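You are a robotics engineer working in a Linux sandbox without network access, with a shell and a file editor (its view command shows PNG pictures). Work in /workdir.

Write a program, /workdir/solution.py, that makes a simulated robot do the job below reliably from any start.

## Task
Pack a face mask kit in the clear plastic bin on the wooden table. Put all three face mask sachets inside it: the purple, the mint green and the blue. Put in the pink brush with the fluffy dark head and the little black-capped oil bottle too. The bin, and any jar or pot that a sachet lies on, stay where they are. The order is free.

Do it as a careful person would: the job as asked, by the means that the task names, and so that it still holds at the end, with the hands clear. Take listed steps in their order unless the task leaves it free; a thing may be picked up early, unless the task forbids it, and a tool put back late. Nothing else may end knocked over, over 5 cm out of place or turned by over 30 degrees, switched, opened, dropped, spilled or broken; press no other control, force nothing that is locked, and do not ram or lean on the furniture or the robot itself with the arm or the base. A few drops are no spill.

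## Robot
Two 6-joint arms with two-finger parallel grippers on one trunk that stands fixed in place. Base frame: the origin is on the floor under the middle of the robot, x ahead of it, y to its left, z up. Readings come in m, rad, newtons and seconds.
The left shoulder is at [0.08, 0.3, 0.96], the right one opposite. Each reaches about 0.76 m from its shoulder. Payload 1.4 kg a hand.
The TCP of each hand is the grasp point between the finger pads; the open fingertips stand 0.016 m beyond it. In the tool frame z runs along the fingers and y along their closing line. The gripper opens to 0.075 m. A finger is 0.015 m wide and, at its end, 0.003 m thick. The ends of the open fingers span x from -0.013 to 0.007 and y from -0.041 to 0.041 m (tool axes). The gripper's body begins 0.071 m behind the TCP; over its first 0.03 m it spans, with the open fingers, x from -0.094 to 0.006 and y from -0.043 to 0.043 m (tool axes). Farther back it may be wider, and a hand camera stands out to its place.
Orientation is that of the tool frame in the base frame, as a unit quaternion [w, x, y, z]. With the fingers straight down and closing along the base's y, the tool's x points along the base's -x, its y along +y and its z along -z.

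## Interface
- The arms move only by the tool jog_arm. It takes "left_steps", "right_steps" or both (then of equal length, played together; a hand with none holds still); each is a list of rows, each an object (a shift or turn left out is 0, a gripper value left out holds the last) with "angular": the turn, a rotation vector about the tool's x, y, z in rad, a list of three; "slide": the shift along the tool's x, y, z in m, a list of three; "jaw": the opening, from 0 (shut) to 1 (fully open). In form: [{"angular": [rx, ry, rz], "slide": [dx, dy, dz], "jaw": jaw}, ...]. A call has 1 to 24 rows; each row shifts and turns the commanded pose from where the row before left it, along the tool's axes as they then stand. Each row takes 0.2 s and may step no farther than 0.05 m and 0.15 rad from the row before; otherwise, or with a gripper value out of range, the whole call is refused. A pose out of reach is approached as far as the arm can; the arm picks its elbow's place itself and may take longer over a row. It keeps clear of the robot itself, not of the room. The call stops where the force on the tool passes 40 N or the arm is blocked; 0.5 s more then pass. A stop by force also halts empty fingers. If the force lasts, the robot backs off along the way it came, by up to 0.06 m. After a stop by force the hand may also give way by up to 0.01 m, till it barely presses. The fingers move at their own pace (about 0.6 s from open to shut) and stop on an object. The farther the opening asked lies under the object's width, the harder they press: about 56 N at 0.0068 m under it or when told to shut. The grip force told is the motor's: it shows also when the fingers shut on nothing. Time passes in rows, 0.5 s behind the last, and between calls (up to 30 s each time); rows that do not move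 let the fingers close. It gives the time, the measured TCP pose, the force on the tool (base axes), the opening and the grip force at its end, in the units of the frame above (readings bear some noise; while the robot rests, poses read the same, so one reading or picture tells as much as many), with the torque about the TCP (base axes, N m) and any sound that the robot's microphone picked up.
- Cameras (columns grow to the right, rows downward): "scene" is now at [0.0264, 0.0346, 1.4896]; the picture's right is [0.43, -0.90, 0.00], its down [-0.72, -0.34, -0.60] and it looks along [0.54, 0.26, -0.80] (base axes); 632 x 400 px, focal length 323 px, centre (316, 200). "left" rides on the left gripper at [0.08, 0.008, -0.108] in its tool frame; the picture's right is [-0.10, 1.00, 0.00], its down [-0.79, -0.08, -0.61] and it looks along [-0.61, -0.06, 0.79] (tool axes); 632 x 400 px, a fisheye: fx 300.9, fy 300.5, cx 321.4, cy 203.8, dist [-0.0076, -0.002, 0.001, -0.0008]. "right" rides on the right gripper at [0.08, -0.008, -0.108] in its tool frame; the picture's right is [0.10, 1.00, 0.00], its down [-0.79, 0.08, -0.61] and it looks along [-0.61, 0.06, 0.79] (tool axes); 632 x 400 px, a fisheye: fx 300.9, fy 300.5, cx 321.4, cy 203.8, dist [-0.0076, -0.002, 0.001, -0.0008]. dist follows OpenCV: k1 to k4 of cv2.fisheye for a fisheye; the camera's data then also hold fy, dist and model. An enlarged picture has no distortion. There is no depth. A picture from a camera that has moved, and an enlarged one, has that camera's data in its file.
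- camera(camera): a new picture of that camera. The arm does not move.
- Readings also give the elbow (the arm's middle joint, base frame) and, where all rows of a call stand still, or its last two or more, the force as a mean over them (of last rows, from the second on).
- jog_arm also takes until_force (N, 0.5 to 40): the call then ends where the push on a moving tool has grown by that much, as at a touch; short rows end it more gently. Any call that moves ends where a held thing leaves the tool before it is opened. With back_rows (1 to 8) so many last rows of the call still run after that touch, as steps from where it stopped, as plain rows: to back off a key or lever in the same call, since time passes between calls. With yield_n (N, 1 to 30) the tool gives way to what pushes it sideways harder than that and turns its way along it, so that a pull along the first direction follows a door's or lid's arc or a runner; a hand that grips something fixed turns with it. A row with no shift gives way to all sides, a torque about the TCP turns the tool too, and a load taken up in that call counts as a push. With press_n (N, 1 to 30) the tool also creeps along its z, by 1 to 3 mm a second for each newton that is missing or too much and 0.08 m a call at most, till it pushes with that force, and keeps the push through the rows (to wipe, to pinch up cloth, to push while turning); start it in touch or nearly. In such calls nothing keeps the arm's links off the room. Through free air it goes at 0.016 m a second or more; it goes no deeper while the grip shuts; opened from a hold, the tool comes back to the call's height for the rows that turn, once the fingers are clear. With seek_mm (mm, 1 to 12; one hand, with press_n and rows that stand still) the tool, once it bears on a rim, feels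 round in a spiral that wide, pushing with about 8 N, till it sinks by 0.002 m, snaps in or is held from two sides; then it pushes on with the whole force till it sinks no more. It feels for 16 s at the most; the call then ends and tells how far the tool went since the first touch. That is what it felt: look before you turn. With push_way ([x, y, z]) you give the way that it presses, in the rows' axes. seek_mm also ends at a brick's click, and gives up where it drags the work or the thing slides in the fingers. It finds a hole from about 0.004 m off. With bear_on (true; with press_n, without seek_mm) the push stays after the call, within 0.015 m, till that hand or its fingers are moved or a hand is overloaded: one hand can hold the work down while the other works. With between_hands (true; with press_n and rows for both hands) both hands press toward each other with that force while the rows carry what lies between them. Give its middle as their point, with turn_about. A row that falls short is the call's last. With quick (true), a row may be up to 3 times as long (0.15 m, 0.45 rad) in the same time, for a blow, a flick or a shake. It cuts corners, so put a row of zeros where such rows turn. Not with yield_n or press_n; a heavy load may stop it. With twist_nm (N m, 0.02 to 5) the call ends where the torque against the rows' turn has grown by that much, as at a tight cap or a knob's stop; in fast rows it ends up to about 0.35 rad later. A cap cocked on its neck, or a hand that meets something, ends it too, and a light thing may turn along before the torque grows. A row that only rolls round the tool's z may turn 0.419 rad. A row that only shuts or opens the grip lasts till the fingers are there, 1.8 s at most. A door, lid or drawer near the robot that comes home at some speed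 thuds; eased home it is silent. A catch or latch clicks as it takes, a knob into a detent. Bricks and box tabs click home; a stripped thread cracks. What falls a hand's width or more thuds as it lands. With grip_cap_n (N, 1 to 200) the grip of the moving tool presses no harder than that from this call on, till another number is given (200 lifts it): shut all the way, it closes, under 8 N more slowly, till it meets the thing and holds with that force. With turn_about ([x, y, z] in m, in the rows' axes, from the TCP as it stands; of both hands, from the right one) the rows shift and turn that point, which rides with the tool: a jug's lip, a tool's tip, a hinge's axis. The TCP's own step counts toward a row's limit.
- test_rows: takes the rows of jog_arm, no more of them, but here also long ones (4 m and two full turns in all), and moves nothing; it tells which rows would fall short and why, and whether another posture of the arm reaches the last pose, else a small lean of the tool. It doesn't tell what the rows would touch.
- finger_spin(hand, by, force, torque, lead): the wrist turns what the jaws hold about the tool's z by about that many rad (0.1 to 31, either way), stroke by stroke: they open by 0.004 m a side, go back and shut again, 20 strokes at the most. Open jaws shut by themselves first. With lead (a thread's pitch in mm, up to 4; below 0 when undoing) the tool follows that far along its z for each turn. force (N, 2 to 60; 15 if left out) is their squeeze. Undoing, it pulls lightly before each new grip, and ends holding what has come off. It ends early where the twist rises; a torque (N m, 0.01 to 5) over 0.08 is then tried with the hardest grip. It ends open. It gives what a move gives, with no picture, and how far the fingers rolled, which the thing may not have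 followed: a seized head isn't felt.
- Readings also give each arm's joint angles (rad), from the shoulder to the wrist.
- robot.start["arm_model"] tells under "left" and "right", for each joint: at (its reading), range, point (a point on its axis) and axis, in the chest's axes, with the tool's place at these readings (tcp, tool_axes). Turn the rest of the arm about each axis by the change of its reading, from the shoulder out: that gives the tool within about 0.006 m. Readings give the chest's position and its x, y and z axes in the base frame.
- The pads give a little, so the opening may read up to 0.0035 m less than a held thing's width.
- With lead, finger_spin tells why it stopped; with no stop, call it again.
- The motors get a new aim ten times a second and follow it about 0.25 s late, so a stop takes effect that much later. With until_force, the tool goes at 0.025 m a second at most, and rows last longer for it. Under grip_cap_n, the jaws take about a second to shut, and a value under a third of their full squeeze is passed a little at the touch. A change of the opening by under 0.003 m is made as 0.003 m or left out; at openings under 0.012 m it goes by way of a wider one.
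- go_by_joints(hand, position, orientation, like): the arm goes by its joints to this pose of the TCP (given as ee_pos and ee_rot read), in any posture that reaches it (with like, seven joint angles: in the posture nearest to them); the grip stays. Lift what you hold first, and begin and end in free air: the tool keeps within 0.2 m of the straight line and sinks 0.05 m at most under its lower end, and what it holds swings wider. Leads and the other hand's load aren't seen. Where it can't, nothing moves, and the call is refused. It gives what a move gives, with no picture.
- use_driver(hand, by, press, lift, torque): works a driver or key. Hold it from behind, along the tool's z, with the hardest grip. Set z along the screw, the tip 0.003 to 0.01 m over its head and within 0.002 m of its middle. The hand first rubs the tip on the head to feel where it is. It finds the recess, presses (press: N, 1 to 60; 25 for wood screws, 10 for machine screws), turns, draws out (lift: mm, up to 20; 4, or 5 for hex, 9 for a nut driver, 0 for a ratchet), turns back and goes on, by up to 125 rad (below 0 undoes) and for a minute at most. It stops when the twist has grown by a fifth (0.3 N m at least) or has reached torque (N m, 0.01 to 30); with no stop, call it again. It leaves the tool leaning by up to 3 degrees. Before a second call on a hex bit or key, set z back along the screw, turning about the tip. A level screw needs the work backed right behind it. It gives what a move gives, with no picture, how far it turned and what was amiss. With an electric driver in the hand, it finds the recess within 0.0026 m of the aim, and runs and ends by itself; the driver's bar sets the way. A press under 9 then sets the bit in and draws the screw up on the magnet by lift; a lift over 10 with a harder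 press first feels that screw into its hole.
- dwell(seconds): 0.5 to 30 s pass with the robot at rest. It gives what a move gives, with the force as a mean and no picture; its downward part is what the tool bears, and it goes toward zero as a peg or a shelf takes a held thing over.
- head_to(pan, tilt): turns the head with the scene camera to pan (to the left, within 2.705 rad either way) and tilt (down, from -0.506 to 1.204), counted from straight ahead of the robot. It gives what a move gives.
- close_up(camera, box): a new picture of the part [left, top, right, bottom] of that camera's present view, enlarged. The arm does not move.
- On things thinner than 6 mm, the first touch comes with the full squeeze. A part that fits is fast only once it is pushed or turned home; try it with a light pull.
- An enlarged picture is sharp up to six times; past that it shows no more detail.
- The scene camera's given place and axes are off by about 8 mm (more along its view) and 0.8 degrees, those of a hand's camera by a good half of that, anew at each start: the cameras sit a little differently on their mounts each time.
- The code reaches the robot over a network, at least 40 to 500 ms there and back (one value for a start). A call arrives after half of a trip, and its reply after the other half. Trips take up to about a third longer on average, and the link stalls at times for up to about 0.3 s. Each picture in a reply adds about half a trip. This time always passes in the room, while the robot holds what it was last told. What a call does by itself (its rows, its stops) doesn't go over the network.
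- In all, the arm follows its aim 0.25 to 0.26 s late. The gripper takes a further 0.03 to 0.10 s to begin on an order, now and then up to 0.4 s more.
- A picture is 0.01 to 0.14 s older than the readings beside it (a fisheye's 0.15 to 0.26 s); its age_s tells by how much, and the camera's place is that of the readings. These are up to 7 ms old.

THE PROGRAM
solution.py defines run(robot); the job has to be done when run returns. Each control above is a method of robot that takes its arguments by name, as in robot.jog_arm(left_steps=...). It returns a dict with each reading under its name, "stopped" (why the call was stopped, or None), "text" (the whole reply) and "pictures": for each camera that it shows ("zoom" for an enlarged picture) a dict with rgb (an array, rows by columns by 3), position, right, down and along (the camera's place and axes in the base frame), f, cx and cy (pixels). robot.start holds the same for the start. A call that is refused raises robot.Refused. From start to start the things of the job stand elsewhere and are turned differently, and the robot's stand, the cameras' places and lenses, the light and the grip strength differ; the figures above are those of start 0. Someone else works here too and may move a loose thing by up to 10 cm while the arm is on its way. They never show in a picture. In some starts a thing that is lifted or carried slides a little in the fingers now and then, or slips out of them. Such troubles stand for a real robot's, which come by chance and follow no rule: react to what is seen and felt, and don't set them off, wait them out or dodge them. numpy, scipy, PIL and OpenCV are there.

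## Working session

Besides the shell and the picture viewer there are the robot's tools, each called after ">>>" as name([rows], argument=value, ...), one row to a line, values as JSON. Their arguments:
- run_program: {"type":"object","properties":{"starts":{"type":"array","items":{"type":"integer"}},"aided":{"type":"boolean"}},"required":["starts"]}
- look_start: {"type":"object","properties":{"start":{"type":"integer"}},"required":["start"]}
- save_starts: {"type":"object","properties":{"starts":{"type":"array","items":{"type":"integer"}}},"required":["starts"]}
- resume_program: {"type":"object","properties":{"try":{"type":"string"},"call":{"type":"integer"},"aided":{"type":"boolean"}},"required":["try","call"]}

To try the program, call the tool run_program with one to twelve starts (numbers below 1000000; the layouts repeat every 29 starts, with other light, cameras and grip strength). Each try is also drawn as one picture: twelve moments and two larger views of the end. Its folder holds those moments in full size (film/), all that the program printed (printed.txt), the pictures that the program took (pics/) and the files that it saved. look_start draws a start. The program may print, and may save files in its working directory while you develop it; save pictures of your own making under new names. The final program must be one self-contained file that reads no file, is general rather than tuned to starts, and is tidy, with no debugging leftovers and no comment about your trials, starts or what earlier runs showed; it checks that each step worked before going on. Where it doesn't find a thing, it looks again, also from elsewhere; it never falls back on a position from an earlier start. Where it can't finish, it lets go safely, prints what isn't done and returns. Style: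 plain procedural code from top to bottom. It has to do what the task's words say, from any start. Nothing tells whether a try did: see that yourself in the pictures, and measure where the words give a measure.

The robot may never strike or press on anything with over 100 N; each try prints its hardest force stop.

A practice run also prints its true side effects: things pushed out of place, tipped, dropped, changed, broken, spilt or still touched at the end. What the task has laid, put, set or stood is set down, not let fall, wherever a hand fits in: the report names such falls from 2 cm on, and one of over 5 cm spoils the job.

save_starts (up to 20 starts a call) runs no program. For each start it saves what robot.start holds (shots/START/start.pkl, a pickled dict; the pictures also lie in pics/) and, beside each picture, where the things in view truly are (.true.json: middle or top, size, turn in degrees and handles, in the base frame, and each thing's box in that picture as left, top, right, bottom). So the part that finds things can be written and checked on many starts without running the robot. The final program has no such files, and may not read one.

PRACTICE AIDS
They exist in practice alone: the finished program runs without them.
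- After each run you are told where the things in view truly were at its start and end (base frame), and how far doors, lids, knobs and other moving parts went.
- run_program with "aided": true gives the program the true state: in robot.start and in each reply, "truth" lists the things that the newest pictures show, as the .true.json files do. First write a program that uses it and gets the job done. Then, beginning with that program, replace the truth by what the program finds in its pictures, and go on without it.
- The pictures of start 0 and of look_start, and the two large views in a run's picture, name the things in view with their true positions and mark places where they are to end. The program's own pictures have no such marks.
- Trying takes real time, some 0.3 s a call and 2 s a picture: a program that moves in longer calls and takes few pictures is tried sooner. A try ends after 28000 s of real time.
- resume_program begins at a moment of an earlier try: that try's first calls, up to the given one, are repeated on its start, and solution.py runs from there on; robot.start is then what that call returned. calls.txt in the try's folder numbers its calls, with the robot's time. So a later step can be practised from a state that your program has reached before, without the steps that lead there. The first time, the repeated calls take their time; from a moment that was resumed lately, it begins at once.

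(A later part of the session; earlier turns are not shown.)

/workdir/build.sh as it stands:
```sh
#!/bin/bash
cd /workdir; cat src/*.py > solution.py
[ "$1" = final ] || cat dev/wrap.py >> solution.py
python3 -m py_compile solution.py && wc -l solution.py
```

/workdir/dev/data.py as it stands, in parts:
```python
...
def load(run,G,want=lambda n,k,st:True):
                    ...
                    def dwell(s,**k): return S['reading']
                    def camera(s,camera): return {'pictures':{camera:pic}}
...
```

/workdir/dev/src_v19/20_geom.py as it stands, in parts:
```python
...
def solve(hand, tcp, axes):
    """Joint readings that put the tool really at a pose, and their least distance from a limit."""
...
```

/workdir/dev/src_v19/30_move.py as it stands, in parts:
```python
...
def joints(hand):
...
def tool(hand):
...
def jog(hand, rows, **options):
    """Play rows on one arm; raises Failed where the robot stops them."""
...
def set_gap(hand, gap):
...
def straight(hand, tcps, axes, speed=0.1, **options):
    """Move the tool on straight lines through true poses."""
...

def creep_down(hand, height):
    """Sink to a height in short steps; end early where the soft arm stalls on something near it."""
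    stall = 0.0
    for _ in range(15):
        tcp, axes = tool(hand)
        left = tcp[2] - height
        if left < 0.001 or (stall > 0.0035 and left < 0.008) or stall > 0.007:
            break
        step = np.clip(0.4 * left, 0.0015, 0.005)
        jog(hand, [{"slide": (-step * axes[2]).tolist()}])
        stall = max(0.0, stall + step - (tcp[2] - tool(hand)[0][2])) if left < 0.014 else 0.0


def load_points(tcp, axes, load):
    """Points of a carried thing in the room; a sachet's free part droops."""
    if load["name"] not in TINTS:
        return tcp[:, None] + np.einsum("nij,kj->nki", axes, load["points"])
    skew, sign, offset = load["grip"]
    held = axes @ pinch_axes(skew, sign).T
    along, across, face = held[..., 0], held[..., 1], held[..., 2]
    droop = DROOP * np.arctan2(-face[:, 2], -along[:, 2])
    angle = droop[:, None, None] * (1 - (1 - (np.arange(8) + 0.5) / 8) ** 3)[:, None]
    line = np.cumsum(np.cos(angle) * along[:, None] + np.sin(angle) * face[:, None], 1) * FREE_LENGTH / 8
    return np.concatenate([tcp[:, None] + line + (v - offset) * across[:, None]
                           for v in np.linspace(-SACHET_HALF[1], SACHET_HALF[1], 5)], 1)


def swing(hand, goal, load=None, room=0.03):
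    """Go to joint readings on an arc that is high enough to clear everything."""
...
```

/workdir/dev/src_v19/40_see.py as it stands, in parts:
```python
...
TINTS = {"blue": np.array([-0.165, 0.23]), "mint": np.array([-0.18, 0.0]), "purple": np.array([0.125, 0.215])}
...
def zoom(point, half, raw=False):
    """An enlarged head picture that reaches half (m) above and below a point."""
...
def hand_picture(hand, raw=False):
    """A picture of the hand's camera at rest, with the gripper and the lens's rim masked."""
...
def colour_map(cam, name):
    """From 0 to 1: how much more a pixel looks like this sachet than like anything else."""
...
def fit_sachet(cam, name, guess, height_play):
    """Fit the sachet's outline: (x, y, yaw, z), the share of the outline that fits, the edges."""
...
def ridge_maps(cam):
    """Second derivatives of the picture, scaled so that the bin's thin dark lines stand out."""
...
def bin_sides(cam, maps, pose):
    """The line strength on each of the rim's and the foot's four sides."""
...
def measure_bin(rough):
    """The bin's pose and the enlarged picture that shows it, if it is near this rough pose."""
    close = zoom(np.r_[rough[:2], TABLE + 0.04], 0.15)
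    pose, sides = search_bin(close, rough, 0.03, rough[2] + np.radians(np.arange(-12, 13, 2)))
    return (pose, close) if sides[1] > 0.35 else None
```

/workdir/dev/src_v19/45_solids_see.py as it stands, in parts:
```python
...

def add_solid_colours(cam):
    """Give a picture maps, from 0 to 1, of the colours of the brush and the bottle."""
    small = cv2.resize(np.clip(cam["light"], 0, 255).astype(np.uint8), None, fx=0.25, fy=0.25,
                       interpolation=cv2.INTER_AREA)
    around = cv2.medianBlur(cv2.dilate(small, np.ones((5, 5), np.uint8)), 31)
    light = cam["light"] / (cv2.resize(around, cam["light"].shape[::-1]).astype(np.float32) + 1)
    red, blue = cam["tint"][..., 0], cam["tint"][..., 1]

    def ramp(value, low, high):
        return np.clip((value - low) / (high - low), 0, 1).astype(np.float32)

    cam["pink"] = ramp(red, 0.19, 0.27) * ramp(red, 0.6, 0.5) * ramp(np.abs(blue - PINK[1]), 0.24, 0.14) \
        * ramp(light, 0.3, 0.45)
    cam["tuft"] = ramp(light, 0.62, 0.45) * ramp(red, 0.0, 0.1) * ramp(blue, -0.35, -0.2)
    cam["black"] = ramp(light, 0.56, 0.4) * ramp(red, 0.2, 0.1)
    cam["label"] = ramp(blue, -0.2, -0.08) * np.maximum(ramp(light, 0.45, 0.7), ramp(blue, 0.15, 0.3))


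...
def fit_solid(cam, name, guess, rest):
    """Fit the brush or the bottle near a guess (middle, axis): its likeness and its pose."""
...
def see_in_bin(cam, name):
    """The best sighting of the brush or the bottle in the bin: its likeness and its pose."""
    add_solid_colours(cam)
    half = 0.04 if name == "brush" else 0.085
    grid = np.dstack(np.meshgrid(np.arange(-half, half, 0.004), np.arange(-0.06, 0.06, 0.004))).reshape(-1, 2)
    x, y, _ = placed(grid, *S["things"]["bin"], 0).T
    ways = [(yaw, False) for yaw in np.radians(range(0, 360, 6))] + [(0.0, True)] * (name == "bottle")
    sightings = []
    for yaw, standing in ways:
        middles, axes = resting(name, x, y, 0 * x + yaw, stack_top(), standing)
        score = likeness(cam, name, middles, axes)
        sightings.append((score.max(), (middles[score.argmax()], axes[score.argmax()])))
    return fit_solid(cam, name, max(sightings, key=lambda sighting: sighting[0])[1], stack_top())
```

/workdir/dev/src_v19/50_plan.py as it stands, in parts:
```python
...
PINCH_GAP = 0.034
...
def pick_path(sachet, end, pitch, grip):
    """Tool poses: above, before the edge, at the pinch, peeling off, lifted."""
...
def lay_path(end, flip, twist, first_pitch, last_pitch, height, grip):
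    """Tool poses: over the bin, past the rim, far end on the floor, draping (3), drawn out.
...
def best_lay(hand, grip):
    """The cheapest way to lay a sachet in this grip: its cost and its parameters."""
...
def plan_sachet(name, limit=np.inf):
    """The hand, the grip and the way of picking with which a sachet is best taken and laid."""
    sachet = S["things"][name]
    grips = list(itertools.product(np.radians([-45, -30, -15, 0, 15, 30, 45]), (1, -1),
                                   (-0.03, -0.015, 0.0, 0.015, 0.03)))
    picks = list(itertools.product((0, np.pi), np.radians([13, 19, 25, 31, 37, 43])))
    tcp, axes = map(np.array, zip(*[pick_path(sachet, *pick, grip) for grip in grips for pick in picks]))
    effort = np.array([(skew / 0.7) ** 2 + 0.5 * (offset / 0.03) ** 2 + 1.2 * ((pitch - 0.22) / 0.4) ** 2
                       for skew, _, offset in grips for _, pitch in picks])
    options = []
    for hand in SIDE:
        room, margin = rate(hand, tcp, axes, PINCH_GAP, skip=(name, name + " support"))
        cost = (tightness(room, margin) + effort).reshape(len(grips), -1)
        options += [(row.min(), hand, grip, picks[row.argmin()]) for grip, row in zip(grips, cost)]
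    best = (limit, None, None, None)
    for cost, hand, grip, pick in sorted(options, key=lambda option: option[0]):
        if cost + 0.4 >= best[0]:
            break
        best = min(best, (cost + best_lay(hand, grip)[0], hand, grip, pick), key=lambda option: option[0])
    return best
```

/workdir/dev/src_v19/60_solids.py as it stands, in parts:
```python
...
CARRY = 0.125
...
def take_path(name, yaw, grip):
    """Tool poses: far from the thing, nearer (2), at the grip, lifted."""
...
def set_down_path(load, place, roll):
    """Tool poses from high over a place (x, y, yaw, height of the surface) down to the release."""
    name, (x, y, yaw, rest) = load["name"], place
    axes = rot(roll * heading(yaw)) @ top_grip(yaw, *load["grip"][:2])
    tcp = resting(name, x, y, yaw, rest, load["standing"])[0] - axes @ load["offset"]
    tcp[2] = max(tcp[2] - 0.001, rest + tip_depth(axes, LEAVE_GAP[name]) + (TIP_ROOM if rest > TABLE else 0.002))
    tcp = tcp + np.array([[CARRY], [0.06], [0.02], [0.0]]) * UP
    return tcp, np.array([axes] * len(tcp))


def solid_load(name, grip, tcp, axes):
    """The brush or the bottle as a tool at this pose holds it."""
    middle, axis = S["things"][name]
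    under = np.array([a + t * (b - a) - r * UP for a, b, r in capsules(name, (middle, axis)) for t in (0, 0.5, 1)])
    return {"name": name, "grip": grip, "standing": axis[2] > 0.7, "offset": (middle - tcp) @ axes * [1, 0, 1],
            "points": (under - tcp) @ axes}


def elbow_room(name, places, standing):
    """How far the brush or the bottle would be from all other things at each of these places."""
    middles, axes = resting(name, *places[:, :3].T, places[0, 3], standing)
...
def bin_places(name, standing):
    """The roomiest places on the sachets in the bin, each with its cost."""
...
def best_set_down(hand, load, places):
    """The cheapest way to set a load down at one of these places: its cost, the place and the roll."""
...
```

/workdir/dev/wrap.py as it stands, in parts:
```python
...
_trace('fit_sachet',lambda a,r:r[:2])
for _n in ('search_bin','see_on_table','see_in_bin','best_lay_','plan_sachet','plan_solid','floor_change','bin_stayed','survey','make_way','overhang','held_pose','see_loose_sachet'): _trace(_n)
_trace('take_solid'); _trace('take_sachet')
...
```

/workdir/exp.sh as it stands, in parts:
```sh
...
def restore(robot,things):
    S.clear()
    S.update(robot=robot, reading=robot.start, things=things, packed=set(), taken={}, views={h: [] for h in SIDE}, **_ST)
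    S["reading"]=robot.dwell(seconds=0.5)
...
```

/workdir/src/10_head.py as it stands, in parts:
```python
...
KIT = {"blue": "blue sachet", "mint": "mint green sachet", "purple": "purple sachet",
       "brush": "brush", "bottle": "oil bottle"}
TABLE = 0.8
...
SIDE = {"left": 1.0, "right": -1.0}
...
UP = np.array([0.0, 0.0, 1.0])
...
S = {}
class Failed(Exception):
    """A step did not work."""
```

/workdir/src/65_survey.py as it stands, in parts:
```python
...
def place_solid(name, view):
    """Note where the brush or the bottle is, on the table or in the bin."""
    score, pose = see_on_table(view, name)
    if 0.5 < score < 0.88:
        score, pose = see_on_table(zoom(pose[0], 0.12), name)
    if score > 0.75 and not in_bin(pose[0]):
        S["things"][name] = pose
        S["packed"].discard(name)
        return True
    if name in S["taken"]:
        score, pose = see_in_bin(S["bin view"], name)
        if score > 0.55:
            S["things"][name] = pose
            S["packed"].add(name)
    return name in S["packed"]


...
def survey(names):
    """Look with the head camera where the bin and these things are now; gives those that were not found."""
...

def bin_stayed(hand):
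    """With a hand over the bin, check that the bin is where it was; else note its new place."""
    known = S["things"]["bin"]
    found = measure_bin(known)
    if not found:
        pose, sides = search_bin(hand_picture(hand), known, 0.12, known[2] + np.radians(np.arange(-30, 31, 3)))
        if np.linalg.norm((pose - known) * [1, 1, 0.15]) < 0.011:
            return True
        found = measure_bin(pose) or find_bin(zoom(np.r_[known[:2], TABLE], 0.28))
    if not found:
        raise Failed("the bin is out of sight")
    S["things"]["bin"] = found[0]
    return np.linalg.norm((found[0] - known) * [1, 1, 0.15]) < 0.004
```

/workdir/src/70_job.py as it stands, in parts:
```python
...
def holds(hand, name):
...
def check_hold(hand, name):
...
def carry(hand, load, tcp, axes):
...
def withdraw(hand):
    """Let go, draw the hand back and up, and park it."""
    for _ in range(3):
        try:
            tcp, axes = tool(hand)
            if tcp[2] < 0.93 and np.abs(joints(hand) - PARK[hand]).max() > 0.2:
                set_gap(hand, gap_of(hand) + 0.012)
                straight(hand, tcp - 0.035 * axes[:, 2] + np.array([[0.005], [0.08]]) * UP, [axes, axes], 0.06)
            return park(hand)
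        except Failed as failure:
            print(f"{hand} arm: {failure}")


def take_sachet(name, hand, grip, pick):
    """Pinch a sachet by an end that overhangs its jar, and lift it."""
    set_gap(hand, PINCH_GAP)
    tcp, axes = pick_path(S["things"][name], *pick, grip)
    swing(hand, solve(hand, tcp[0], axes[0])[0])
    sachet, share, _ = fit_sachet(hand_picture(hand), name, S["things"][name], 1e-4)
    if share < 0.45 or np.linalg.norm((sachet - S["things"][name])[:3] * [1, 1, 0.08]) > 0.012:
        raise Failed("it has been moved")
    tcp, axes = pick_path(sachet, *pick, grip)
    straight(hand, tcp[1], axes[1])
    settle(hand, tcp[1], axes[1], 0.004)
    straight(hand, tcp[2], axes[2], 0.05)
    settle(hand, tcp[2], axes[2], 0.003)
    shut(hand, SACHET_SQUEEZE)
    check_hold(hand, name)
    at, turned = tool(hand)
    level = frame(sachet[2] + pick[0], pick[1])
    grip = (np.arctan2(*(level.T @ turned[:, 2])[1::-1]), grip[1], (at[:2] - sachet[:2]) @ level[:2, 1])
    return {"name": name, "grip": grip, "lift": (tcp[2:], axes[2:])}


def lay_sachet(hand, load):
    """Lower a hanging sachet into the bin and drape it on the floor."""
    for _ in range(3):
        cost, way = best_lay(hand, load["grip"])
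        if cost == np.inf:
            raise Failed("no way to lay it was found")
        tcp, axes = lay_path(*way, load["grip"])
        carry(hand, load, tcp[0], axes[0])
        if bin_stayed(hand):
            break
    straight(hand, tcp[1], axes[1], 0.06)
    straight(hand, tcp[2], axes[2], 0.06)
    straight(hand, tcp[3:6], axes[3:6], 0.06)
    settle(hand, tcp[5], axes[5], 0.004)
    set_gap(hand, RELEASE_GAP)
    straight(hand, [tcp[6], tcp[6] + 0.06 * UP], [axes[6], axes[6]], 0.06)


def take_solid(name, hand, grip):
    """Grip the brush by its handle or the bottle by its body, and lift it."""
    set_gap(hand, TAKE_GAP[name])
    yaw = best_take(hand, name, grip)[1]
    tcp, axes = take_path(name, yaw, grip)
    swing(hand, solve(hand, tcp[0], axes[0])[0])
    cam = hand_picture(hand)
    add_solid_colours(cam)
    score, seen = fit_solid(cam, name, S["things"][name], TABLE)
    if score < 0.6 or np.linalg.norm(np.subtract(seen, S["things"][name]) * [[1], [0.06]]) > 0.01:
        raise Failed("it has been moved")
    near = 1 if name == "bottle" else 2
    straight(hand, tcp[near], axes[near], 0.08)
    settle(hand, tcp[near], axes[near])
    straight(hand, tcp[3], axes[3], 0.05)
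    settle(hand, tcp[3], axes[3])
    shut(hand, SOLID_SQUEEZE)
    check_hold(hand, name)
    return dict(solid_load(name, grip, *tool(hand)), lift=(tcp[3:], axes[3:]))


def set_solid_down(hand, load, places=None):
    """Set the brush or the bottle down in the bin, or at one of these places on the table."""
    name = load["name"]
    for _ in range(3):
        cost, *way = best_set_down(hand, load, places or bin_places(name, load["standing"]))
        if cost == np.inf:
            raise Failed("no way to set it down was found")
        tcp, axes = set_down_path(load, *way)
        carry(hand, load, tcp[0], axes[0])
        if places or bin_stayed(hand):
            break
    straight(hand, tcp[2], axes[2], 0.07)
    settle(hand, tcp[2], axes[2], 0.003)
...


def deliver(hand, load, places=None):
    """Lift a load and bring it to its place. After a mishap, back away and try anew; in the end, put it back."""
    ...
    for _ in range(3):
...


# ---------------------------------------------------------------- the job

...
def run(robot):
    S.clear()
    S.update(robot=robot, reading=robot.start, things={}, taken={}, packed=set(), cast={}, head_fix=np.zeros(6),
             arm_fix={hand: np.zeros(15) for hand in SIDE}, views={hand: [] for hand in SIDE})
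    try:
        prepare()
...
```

View /workdir/m.png

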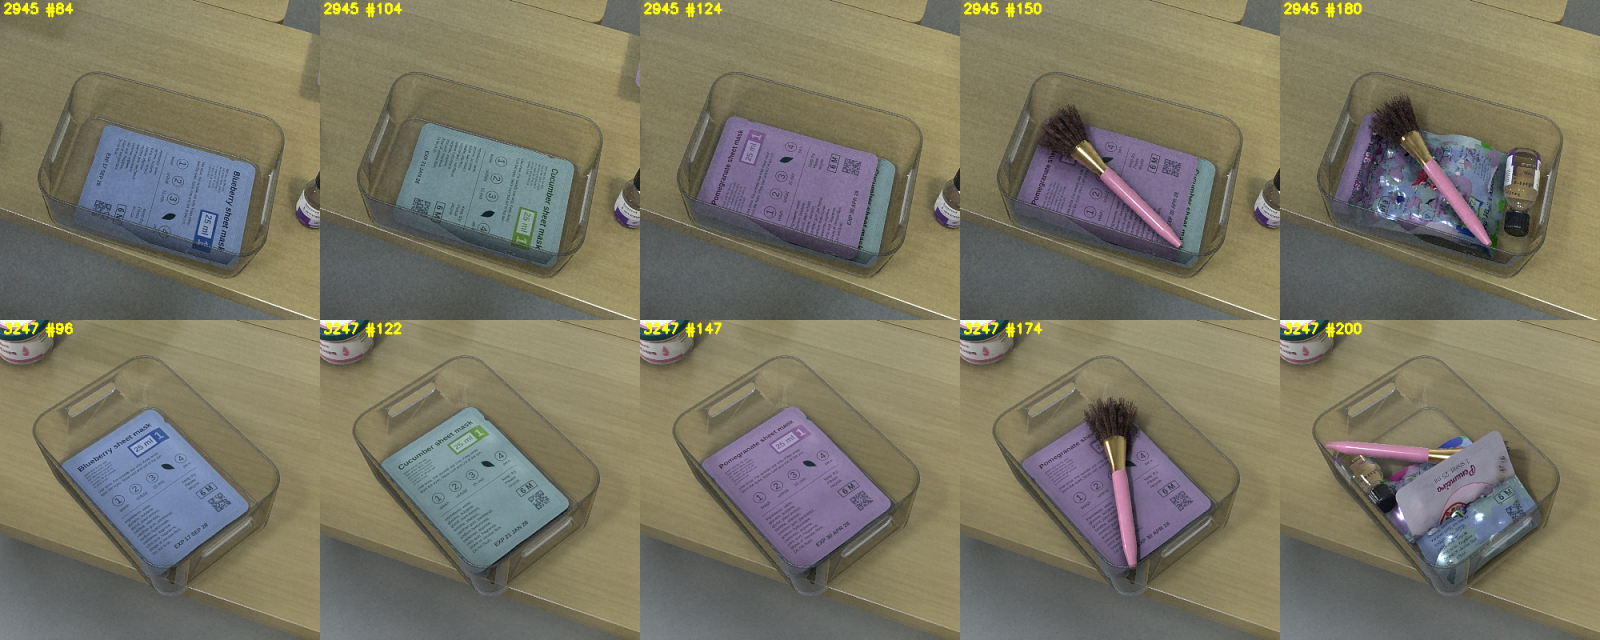

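```bash
cd /workdir && cat > t24.py <<'E'
import sys,pickle,numpy as np,glob,re
G={}; exec(''.join(open(f).read() for f in sorted(glob.glob('src/*.py'))),G); S=G['S']
np.set_printoptions(precision=1,suppress=True,linewidth=250)
for d in sorted(glob.glob(f'runs/{sys.argv[1]}_start*')):
    T0,L,St=pickle.load(open(f'{d}/log.pkl','rb')); S.update(St)
    takes=[(int(m[1]),m[2]) for m in re.finditer(r"#(\d+) take_solid \['bottle', '(\w+)'\]",open(d+'/log.txt').read())]
    if not takes: continue
    n0,h=takes[-1]; zs=[];fs=[];xs=[]
    for n,k,st,r in L:
        if 'left_joint angles' not in r: continue
        S['reading']=r; p,A=G['tool'](h)
        if n==n0: z0=p[2]
        if n>n0 and k=='jog_arm' and 'set_solid_down' in st and 'carry' not in st and r[h+'_finger_gap']<0.04:
            zs.append((p[2]-z0-0.0138)*1000); fs.append(r[h+'_contact_force'][2]); xs.append(np.linalg.norm((p-G['shoulder'](h))[:2])*1000)
    print(d[-4:],h[0],'r %.0f'%xs[0],'z',np.array(zs)[-8:],'f',np.array(fs)[-8:],'dr',(np.array(xs)-xs[-1])[-5:])
E
python3 t24.py 020; cat t18.py
```

```text
2913 l r 531 z [32.2 17.3 14.4  8.7  6.8  2.6  2.3 -0.6] f [1.2 0.8 1.7 2.  0.5 1.1 1.  1.4] dr [ 0.1 -0.3 -0.8 -0.4  0. ]
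2945 r r 492 z [14.8  8.9  6.2  2.4  1.2  0.7  0.4 -0.2] f [1.3 1.1 2.  1.5 1.9 2.1 3.2 2.3] dr [-3.6 -3.  -2.9 -0.9  0. ]
2975 r r 460 z [13.9 12.9 14.1 14.  11.8  7.6  6.7  4.6] f [ 0.  -1.4 -1.9 -0.5  0.1  1.3  0.8  1. ] dr [-1.5 -0.7 -1.   0.2  0. ]
3005 l r 447 z [18.  13.   8.   5.2  2.8  1.2  0.4 -0.6] f [1.5 2.2 1.4 0.7 1.2 1.2 3.1 1.9] dr [-1.2 -1.2 -1.  -0.2  0. ]
3036 l r 479 z [23.1 17.6 14.2  9.5  5.1  2.2  1.4  0. ] f [ 0.9 -0.3  2.2  1.   1.   1.3  1.   2.3] dr [ 0.5  0.4 -0.1  0.2  0. ]
3066 l r 484 z [19.1 14.2  8.7  6.   3.4  1.1  0.2 -3.5] f [0.5 2.  1.9 1.1 2.2 0.9 1.5 1.5] dr [1.6 1.  1.  1.  0. ]
3096 l r 477 z [17.9 13.9 10.1  5.   1.9  0.2  0.  -0.8] f [0.5 1.4 1.3 1.2 1.  1.5 0.8 1.9] dr [ 0.3 -0.4 -0.6 -0.6  0. ]
3126 l r 516 z [17.3 14.1  8.3  5.2  2.4  1.4  0.6 -0.2] f [1.2 1.6 0.8 1.2 0.2 1.3 1.4 2.1] dr [-0.4 -0.7 -0.7 -0.5  0. ]
3156 l r 450 z [18.5 14.7  9.1  5.4  3.1  1.3  0.2 -1.6] f [-0.5  1.9  1.  -0.3  2.1  1.   1.9  1.2] dr [-0.3 -0.5  0.2  0.2  0. ]
3186 r r 561 z [21.8 17.1 15.7 10.9 10.2  8.1  4.9] f [-1.1  0.1  0.3 -1.7  1.8  1.6  1.7] dr [-1.2 -2.4 -0.4 -0.6  0. ]
3217 r r 364 z [194.6 194.6 194.6 194.6 194.6 194.6 194.6 193.8] f [0.4 0.6 0.9 0.2 0.7 0.7 1.2 1.2] dr [0.3 0.3 0.3 0.3 0. ]
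3247 l r 336 z [13.3  8.9  5.9  2.9  1.6  0.7  0.1 -1.4] f [1.1 1.5 1.6 1.1 1.8 0.1 2.8 4.9] dr [-1.8 -1.4 -2.1 -1.5  0. ]
import pickle,sys,glob,numpy as np
for f in sorted(glob.glob('src/*.py')): exec(open(f).read())
for run in sorted(sum([glob.glob(f'runs/{p}_*') for p in sys.argv[1:]],[])):
    T0,L,St=pickle.load(open(run+'/log.pkl','rb')); S.update(St); z0=None; o=[]
    for n,k,st,r in L:
        if 'left_joint angles' not in r: continue
        S['reading']=r; b=[t for t in r.get('truth',[]) if 'bottle' in t['name']]
        h=[h for h in SIDE if 0.028<gap_of(h)<0.034 and r[h+'_grip_force']>3 and b and np.linalg.norm(tool(h)[0]-b[0]['centre'])<0.03]
        if not h: z0=None; continue
        z=tool(h[0])[0][2]
        if 'shut' in st: z0=z; o.append(f'\n{run[5:]} {h[0][0]} take tcp {1e3*(z-0.8):.1f} true {1e3*(b[0]["centre"][2]-0.8):.0f}:')
        elif z0: o.append('%.0f@%.0f'%(1e3*(b[0]['centre'][2]-0.84-z+z0),1e3*(z-0.8)))
    print(' '.join(o),end='')
```

```bash
cd /workdir && cat mk20.sh; grep -n "^18[0-9]\|^ *18[0-9]" runs/020_start3247/calls.txt | cut -c1-120; grep take_solid runs/020_start3247/log.txt | cut -c1-200
```

```text
#!/bin/bash
(echo "TARGET=$2; SQUEEZE=$3"; cat dev/e20.tpl) > dev/e20.py; ./exp.sh $1 dev/e20.py
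180:180 317.2 s jog_arm
181:181 319.4 s jog_arm
182:182 321.8 s jog_arm
183:183 324.6 s jog_arm
184:184 327.7 s jog_arm
185:185 327.7 s close_up
186:186 331.1 s jog_arm
187:187 331.8 s jog_arm
188:188 332.6 s jog_arm
189:189 333.4 s jog_arm
#156 take_solid ['brush', 'left'] {name:brush, grip:(0.2618, 1, 0), standing:False, offset:[0.0012 0.     0.01  ], lift:([[0.3921 0.5965 0.8188]
#182 take_solid ['bottle', 'left'] {name:bottle, grip:(0.2618, 1, 0), standing:True, offset:[-0.0007 -0.     -0.0004], lift:([[0.4243 0.0272 0.8415]
```

```bash
cd /workdir && cat > dev/e21.tpl <<'E'
def run(robot):
    restore(robot, {"bin": np.array([0.4,0.237,0.0])})
    hand=HAND; zs=[]
    for _ in range(25):
        tcp, axes = tool(hand); left=tcp[2]-TARGET; zs.append(round(1000*left,1))
        if left<0.0007: break
        jog(hand, [{"slide": (-np.clip(0.4*left,0.0012,0.005) * axes[2]).tolist()}])
    set_gap(hand, 0.046)
    tcp, axes = tool(hand)
    straight(hand, tcp+0.1*UP, axes, 0.07)
    S["robot"].dwell(seconds=2); S["robot"].camera(camera=hand)
    print(zs)
E
cat > mk21.sh <<'E'
#!/bin/bash
(echo "HAND='$2'; TARGET=$3"; cat dev/e21.tpl) > dev/e21.py; ./exp.sh $1 dev/e21.py
E
chmod +x mk21.sh; ./mk21.sh 020_start3247 left 0.8630
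```

```text
(no output)
```

>>> resume_program(try="020_start3247", call=187)

```text
start 3247: the program ran to its end; ended at 344 s after 11 calls; force stops 0; side effects: none; picture: runs/021_start3247/film.png
truly, at the start (base frame, m): face mask sachet middle [0.61, -0.006, 0.855], turned -90.0 degrees; clear organiser bin middle [0.4, 0.237, 0.837], turned 151.0 degrees; face mask sachet middle [0.71, 0.404, 0.897], turned -90.0 degrees; face mask sachet middle [0.53, 0.454, 0.855], turned -90.0 degrees; makeup brush middle [0.381, 0.592, 0.816], turned 18.0 degrees; oil dropper bottle middle [0.42, 0.024, 0.84], turned -90.0 degrees; face cream jar middle [0.53, 0.454, 0.825], turned -90.0 degrees; lid middle [0.42, 0.024, 0.874], turned -90.0 degrees; cotton bud pot middle [0.71, 0.404, 0.847], turned -90.0 degrees; clay mask jar middle [0.61, -0.006, 0.825], turned -90.0 degrees
truly, at the end (base frame, m): face mask sachet middle [0.407, 0.249, 0.818]; clear organiser bin middle [0.4, 0.237, 0.837], turned 151.0 degrees; face mask sachet middle [0.408, 0.249, 0.816]; face mask sachet middle [0.409, 0.25, 0.815]; makeup brush middle [0.396, 0.21, 0.833], turned 26.0 degrees; oil dropper bottle middle [0.374, 0.236, 0.832], turned 137.0 degrees; lid middle [0.351, 0.21, 0.832], turned 137.0 degrees; lid middle [0.53, 0.454, 0.848], turned -90.0 degrees; face cream jar middle [0.53, 0.454, 0.825], turned -90.0 degrees; cotton bud pot middle [0.71, 0.404, 0.847], turned -90.0 degrees; lid middle [0.61, -0.006, 0.848], turned -90.0 degrees; clay mask jar middle [0.61, -0.006, 0.825], turned -90.0 degrees
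[np.float64(9.9), np.float64(6.2), np.float64(4.4), np.float64(2.8), np.float64(2.0), np.float64(1.1), np.float64(-0.2)]
```

```bash
cd /workdir && ./mk21.sh 020_start3247 left 0.8602
```

```text
(no output)
```

>>> resume_program(try="020_start3247", call=187)

```text
start 3247: the program ran to its end; ended at 344 s after 11 calls; force stops 0; side effects: none; picture: runs/022_start3247/film.png
truly, at the start (base frame, m): face mask sachet middle [0.61, -0.006, 0.855], turned -90.0 degrees; clear organiser bin middle [0.4, 0.237, 0.837], turned 151.0 degrees; face mask sachet middle [0.71, 0.404, 0.897], turned -90.0 degrees; face mask sachet middle [0.53, 0.454, 0.855], turned -90.0 degrees; makeup brush middle [0.381, 0.592, 0.816], turned 18.0 degrees; oil dropper bottle middle [0.42, 0.024, 0.84], turned -90.0 degrees; face cream jar middle [0.53, 0.454, 0.825], turned -90.0 degrees; lid middle [0.42, 0.024, 0.874], turned -90.0 degrees; cotton bud pot middle [0.71, 0.404, 0.847], turned -90.0 degrees; clay mask jar middle [0.61, -0.006, 0.825], turned -90.0 degrees
truly, at the end (base frame, m): face mask sachet middle [0.403, 0.242, 0.813]; clear organiser bin middle [0.4, 0.237, 0.837], turned 151.0 degrees; face mask sachet middle [0.403, 0.241, 0.809]; face mask sachet middle [0.403, 0.241, 0.806]; makeup brush middle [0.4, 0.233, 0.83], turned 31.0 degrees; oil dropper bottle middle [0.391, 0.278, 0.855], turned -90.0 degrees; lid middle [0.392, 0.277, 0.889], turned -90.0 degrees; lid middle [0.53, 0.454, 0.848], turned -90.0 degrees; face cream jar middle [0.53, 0.454, 0.825], turned -90.0 degrees; cotton bud pot middle [0.71, 0.404, 0.847], turned -90.0 degrees; lid middle [0.61, -0.006, 0.848], turned -90.0 degrees; clay mask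 jar middle [0.61, -0.006, 0.825], turned -90.0 degrees
[np.float64(12.7), np.float64(8.5), np.float64(4.9), np.float64(4.2), np.float64(2.1), np.float64(1.2), np.float64(-0.0)]
```

```bash
cd /workdir && cat > t25.py <<'E'
import sys,glob,re,numpy as np,pickle,cv2
sys.path.insert(0,'dev'); import data
G={}; exec(''.join(open(f).read() for f in sorted(glob.glob('src/*.py'))),G); S=G['S']
np.set_printoptions(precision=2,suppress=True,linewidth=200)
rng=np.random.default_rng(0); allneg=[]
def sc(cam,maps,p):
    s=G['bin_sides'](cam,maps,p); return min(s[0::2].max(),s[1::2].max())
for d in sorted(glob.glob(f'runs/{sys.argv[1]}_start*')):
    run=d.split('/')[1]; log=open(d+'/log.txt').read()
    bins={}
    for m in re.finditer(r"#(\d+) search_bin \[\] \(\[([^\]]*)\]",log): bins[int(m[1])]=np.array(m[2].split(),float)
    last=None; out=[]; prev=-9
    for n,kind,st,f,cam,truth in data.load(run,G,lambda n,k,st:'measure_bin' in st and k=='close_up'):
        if 'place_bin' in st: last=bins[n]; continue
        if n-prev<7: continue
        prev=n
        maps=G['ridge_maps'](cam); neg=[]
        for _ in range(30):
            a=rng.uniform(0,2*np.pi); r=rng.uniform(0.015,0.1); neg.append(sc(cam,maps,last+[r*np.cos(a),r*np.sin(a),rng.choice([0,rng.normal()*0.3])]))
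        allneg+=neg; out.append('%.2f/%.2f'%(sc(cam,maps,last),max(neg)))
    print(run,*out)
print(np.percentile(allneg,[50,90,95,99,100]))
E
python3 t25.py 020
python3 - <<'E'
import glob,re,numpy as np
for d in sorted(glob.glob('/workdir/runs/020_*')):
    P={}
    for m in re.finditer(r"see_on_table \['(\w+)'\] \(([\d.]+), \(\[([^\]]*)\]",open(d+'/log.txt').read()):
        if float(m[2])>0.8: P.setdefault(m[1],[]).append(np.array(m[3].split(),float))
    print(d[-4:],{k:round(float(np.ptp(v,axis=0).max()),3) for k,v in P.items()},end='; ')
E
```

```text
020_start2913 0.89/0.30 0.90/0.49 0.80/0.26 0.76/0.46 0.71/0.27
020_start2945 0.72/0.46 0.46/0.49 0.74/0.67 0.42/0.50 0.80/0.75
020_start2975 0.56/0.19 0.40/0.10 0.45/0.21 0.35/0.23 0.47/0.17 0.19/0.27 0.48/0.25 0.46/0.26 0.48/0.32 0.55/0.36 0.64/0.23 0.66/0.22
020_start3005 0.83/0.28 0.71/0.17 0.82/0.39 0.80/0.54 0.72/0.36
020_start3036 0.94/0.20 0.99/0.26 0.98/0.20 0.76/0.42 0.91/0.19
020_start3066 0.85/0.58 0.73/0.51 0.99/0.34 0.74/0.34 0.63/0.42
020_start3096 0.87/0.19 0.96/0.27 0.93/0.83 0.96/0.44 0.84/0.38 0.91/0.37
020_start3126 0.94/0.16 0.77/0.27 0.79/0.44 0.93/0.27 0.54/0.29
020_start3156 0.88/0.38 0.84/0.18 0.94/0.15 0.77/0.24 0.87/0.82
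020_start3186 0.95/0.42 0.77/0.16 0.88/0.36 0.89/0.16
020_start3217 0.89/0.11 0.87/0.28 0.67/0.28 0.79/0.39
020_start3247 0.88/0.27 0.90/0.15 0.92/0.24 0.97/0.80 0.93/0.30 0.96/0.22
[0.04 0.16 0.23 0.42 0.83]
2913 {'brush': 0.0, 'bottle': 0.106}; 2945 {'brush': 0.0, 'bottle': 0.0}; 2975 {'brush': 0.0, 'bottle': 0.0}; 3005 {'brush': 0.001, 'bottle': 0.001}; 3036 {'brush': 0.001, 'bottle': 0.0}; 3066 {'brush': 0.001, 'bottle': 0.001}; 3096 {'brush': 0.0, 'bottle': 0.0}; 3126 {'brush': 0.001, 'bottle': 0.0}; 3156 {'brush': 0.001, 'bottle': 0.001}; 3186 {'brush': 0.001, 'bottle': 0.001}; 3217 {'brush': 0.002, 'bottle': 0.173}; 3247 {'brush': 0.002, 'bottle': 0.0}; 
```

```bash
cd /workdir && python3 - <<'E'
p='src/65_survey.py'; s=open(p).read()
s=s[:s.index('def bin_stayed')]+'''def still_there(name, place, seen):
    """Fail on a thing that is not seen at its place, unless a full look has confirmed that place since the last doubt."""
    if not seen and np.linalg.norm(S["doubted"].pop(name, np.inf) - place[:2]) > 0.005:
        S["doubted"][name] = place[:2]
        raise Failed(f"the {KIT.get(name, name)} is not seen where it was")
    return seen


def check_bin():
    """Check that the bin's lines, lengthwise and crosswise, still show where they were; an arm may hide some."""
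    pose = S["things"]["bin"]
    close = zoom(np.r_[pose[:2], TABLE + 0.04], 0.15)
    sides = bin_sides(close, ridge_maps(close), pose)
    still_there("bin", pose, min(sides[0::2].max(), sides[1::2].max()) > 0.4)

'''
open(p,'w').write(s)

p='src/40_see.py'; s=open(p).read()
s=s.replace('if sides[1] > 0.35 else None','if sides[1] > 0.55 else None')
open(p,'w').write(s)

p='src/30_move.py'; s=open(p).read()
old=s[s.index('def creep_down'):s.index('def load_points')]
s=s.replace(old,'''def creep_down(hand, height):
    """Sink to a height in ever shorter steps; end early where the soft arm stalls on something."""
    stall = 0.0
    for _ in range(20):
        tcp, axes = tool(hand)
        left = tcp[2] - height
        if left < 0.0007 or stall > (0.006 if left < 0.008 else 0.012):
            break
        step = np.clip(0.4 * left, 0.0012, 0.008)
        jog(hand, [{"slide": (-step * axes[2]).tolist()}])
        stall = 0.85 * max(0.0, stall) + step - (tcp[2] - tool(hand)[0][2])


''')
open(p,'w').write(s)

p='src/60_solids.py'; s=open(p).read()
s=s.replace('tcp[2] = max(tcp[2] - 0.001, rest','tcp[2] = max(tcp[2] + 0.0012, rest')
s=s.replace('[[CARRY], [0.06], [0.02], [0.0]]','[[CARRY], [0.06], [0.027], [0.0]]')
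open(p,'w').write(s)

p='src/70_job.py'; s=open(p).read()
s=s.replace('''    set_gap(hand, PINCH_GAP)
    tcp, axes = pick_path(S["things"][name], *pick, grip)
    swing(hand, solve(hand, tcp[0], axes[0])[0])
    sachet, share, _ = fit_sachet(hand_picture(hand), name, S["things"][name], 1e-4)
    if share < 0.45 or np.linalg.norm((sachet - S["things"][name])[:3] * [1, 1, 0.08]) > 0.012:
        raise Failed("it has been moved")
    tcp, axes = pick_path(sachet, *pick, grip)
''','''    sachet = S["things"][name]
    set_gap(hand, PINCH_GAP)
    tcp, axes = pick_path(sachet, *pick, grip)
    swing(hand, solve(hand, tcp[0], axes[0])[0])
    seen, share, _ = fit_sachet(hand_picture(hand), name, sachet, 1e-4)
    if still_there(name, sachet, share > 0.45 and np.linalg.norm((seen - sachet)[:3] * [1, 1, 0.08]) < 0.015):
        sachet = seen
    tcp, axes = pick_path(sachet, *pick, grip)
''')
s=s.replace('''    for _ in range(3):
        cost, way = best_lay(hand, load["grip"])
        if cost == np.inf:
            raise Failed("no way to lay it was found")
        tcp, axes = lay_path(*way, load["grip"])
        carry(hand, load, tcp[0], axes[0])
        if bin_stayed(hand):
            break
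''','''    cost, way = best_lay(hand, load["grip"])
    if cost == np.inf:
        raise Failed("no way to lay it was found")
    tcp, axes = lay_path(*way, load["grip"])
    carry(hand, load, tcp[0], axes[0])
    check_bin()
''')
s=s.replace('''    score, seen = fit_solid(cam, name, S["things"][name], TABLE)
    if score < 0.6 or np.linalg.norm(np.subtract(seen, S["things"][name]) * [[1], [0.06]]) > 0.01:
        raise Failed("it has been moved")
''','''    middle, axis = S["things"][name]
    score, (seen, seen_axis) = fit_solid(cam, name, (middle, axis), TABLE)
    ray = (seen - cam["position"]) / np.linalg.norm(seen - cam["position"])
    off = np.cross(ray, np.cross(seen - middle, ray))
    if still_there(name, middle, score > 0.6 and np.linalg.norm(off) < 0.013 and seen_axis @ axis > 0.985):
        S["things"][name] = middle + 0.7 * off * [1, 1, 0], axis
        tcp, axes = take_path(name, yaw, grip)
''')
s=s.replace('''    for _ in range(3):
        cost, *way = best_set_down(hand, load, places or bin_places(name, load["standing"]))
        if cost == np.inf:
            raise Failed("no way to set it down was found")
        tcp, axes = set_down_path(load, *way)
        carry(hand, load, tcp[0], axes[0])
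        if places or bin_stayed(hand):
            break
''','''    cost, *way = best_set_down(hand, load, places or bin_places(name, load["standing"]))
    if cost == np.inf:
        raise Failed("no way to set it down was found")
    tcp, axes = set_down_path(load, *way)
    carry(hand, load, tcp[0], axes[0])
    if not places:
        check_bin()
''')
old=s[s.index('    for _ in range(3):\n        try:\n            check_hold'):s.index('# ---------------------------------------------------------------- the job')]
s=s.replace(old,'''    for attempt in range(4):
        try:
            if attempt:
                stand_aside(hand, load)
                survey([])
            check_hold(hand, name)
            return lay_sachet(hand, load) if name in TINTS else set_solid_down(hand, load, places)
        except Failed:
            S["reading"] = S["robot"].dwell(seconds=1.0)
            if not holds(hand, name):
                raise
    stand_aside(hand, load)
    carry(hand, load, tcp[-1], axes[-1])
    straight(hand, tcp[-2::-1], axes[-2::-1], 0.05)
    raise Failed("it could not be brought to its place")


''')
s=s.replace('''def deliver(''','''def stand_aside(hand, load):
    """Raise a load and swing it out of the head camera's view of the bin."""
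    tcp, axes = tool(hand)
    straight(hand, tcp + max(load["lift"][0][-1, 2] + 0.02 - tcp[2], 0.01) * UP, axes, 0.06)
    swing(hand, np.r_[min(joints(hand)[0], -0.45), joints(hand)[1:]], load)


def deliver(''')
s=s.replace('taken={}, packed=set(), cast={}, head_fix=np.zeros(6),\n             arm_fix','taken={}, doubted={}, packed=set(), cast={},\n             head_fix=np.zeros(6), arm_fix')
s=s.replace(', views={hand: [] for hand in SIDE})',',\n             views={hand: [] for hand in SIDE})')
open(p,'w').write(s)
E
sed -i 's/packed=set(), taken={},/packed=set(), taken={}, doubted={},/' exp.sh; sed -i "s/'bin_stayed',/'still_there',/" dev/wrap.py; ./build.sh
```

```text
1522 solution.py
```

```bash
cd /workdir && for d in runs/020_*; do echo -n "${d: -4} "; grep "see_in_bin \['bottle" $d/log.txt | tail -1 | cut -c1-130; echo -n; done; cat t20.py
```

```text
2913 #220 see_in_bin ['bottle'] (0.5833, ([0.6607 0.2456 0.8298], [-0.9991  0.0432  0.    ]))
2945 #180 see_in_bin ['bottle'] (0.6527, ([0.3946 0.0044 0.8298], [-0.8732 -0.4873  0.    ]))
2975 #263 see_in_bin ['bottle'] (0.7922, ([0.3995 0.0824 0.8298], [-0.2165 -0.9763  0.    ]))
3005 #185 see_in_bin ['bottle'] (0.6194, ([0.484  0.1584 0.8553], [0. 0. 1.]))
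3036 #187 see_in_bin ['bottle'] (0.6825, ([0.5903 0.2112 0.8298], [-0.9888 -0.1494  0.    ]))
3066 #199 see_in_bin ['bottle'] (0.7568, ([0.5225 0.0638 0.8298], [-0.808  -0.5891  0.    ]))
3096 #202 see_in_bin ['bottle'] (0.6393, ([0.5913 0.2168 0.8298], [-0.5461  0.8377  0.    ]))
3126 #185 see_in_bin ['bottle'] (0.7951, ([0.5869 0.1758 0.8298], [ 0.2461 -0.9692  0.    ]))
3156 #193 see_in_bin ['bottle'] (0.6366, ([0.4504 0.0794 0.8553], [0. 0. 1.]))
3186 #232 see_in_bin ['bottle'] (0.7696, ([ 0.6199 -0.0424  0.8298], [-0.7235  0.6903  0.    ]))
3217 3247 #201 see_in_bin ['bottle'] (0.7222, ([0.3903 0.2493 0.8298], [-0.635   0.7725  0.    ]))
import glob,sys,time
for f in sorted(glob.glob('src/*.py')): exec(open(f).read())
sys.path.insert(0,'dev'); from data import load
np.set_printoptions(precision=0,suppress=True,linewidth=200)
for run in sorted(sum([glob.glob(f'runs/{p}*') for p in sys.argv[1:]],[])):
  run=run[5:]; o=[]
  for n,kind,st,f,cam,T in load(run,globals(),lambda n,k,st:n>140 and 'measure_bin' in st and 'stayed' not in st):
    S['packed']=set(TINTS); b=[t for t in T if 'bin' in t['name']][0]['centre']
    for name in('brush','bottle'):
        t=[t for t in T if name in t['name'] and np.linalg.norm(np.array(t['centre'])-b)<0.1]
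        t0=time.time(); sc,p=see_in_bin(cam,name)
        o.append(f'{name[:2]}'+('%.2f/%.0f'%(sc,np.linalg.norm(p[0][:2]-t[0]['centre'][:2]-S['things']['bin'][:2]+b[:2])*1e3) if t else '(%.2f)'%sc))
  print(run,' '.join(o[-10:]),'%.1fs'%(time.time()-t0 if o else 0))
```

```bash
cd /workdir && python3 - <<'E'
p='src/45_solids_see.py'; s=open(p).read()
s=s.replace('''    add_solid_colours(cam)
    half = 0.04''','''    add_solid_colours(cam)
    cam["label"] *= 1 - np.max([colour_map(cam, sachet) for sachet in TINTS], 0)
    half = 0.04''')
open(p,'w').write(s)
E
cat > t26.py <<'E'
import glob,sys,time,re
for f in sorted(glob.glob('src/*.py')): exec(open(f).read())
sys.path.insert(0,'dev'); from data import load
np.set_printoptions(precision=3,suppress=True,linewidth=200)
for run in sorted(sum([glob.glob(f'runs/{p}*') for p in sys.argv[1:]],[])):
  run=run[5:]; o=[]
  views=list(load(run,globals(),lambda n,k,st:n>120 and 'place_bin>measure_bin' in st))
  for n,kind,st,f,cam,T in views[-3:]:
    S['packed']=set(TINTS); sc,p=see_in_bin(cam,'bottle'); o.append('%.2f'%sc)
  print(run,*o,p[0],p[1])
E
python3 t26.py 020
```

```text
020_start2913 0.29 0.34 0.79 [0.579 0.231 0.855] [0. 0. 1.]
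020_start2945 0.28 0.33 0.69 [ 0.398 -0.007  0.83 ] [-0.983 -0.181  0.   ]
020_start2975 0.31 0.32 0.82 [0.358 0.049 0.855] [0. 0. 1.]
020_start3005 0.27 0.28 0.77 [0.485 0.159 0.855] [0. 0. 1.]
020_start3036 0.34 0.36 0.81 [0.515 0.192 0.855] [0. 0. 1.]
020_start3066 0.28 0.33 0.70 [0.522 0.065 0.83 ] [-0.777 -0.629  0.   ]
020_start3096 0.38 0.59 0.84 [0.53  0.226 0.855] [0. 0. 1.]
020_start3126 0.54 0.52 0.83 [0.591 0.176 0.83 ] [ 0.072 -0.997  0.   ]
020_start3156 0.21 0.34 0.82 [0.451 0.08  0.855] [0. 0. 1.]
020_start3186 0.29 0.29 0.91 [ 0.546 -0.014  0.855] [0. 0. 1.]
020_start3217 0.44 0.39 0.44 [0.52  0.098 0.83 ] [-0.605  0.796  0.   ]
020_start3247 0.27 0.33 0.78 [0.392 0.25  0.83 ] [-0.665  0.747  0.   ]
```

```bash
cd /workdir && python3 - <<'E'
p='src/45_solids_see.py'; s=open(p).read()
s=s.replace("sightings.append((score.max(), (middles[score.argmax()], axes[score.argmax()])))","sightings.append((score.max() + 0.08 * standing, (middles[score.argmax()], axes[score.argmax()])))")
open(p,'w').write(s)
p='src/65_survey.py'; s=open(p).read()
s=s.replace("if score > 0.55:","if score > 0.6:")
open(p,'w').write(s)
E
python3 t26.py 020_start3066 020_start3126 020_start2945; ./build.sh; python3 -c "print([29*(200+k)+l for k,l in enumerate([0,1,2,3,4,5,6,7,16,25,27,28])])"
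```

```text
020_start2945 0.28 0.27 0.69 [ 0.398 -0.007  0.83 ] [-0.983 -0.181  0.   ]
020_start3066 0.28 0.33 0.72 [0.455 0.042 0.855] [0. 0. 1.]
020_start3126 0.54 0.52 0.83 [0.591 0.176 0.83 ] [ 0.072 -0.997  0.   ]
1523 solution.py
[5800, 5830, 5860, 5890, 5920, 5950, 5980, 6010, 6048, 6086, 6117, 6147]
```

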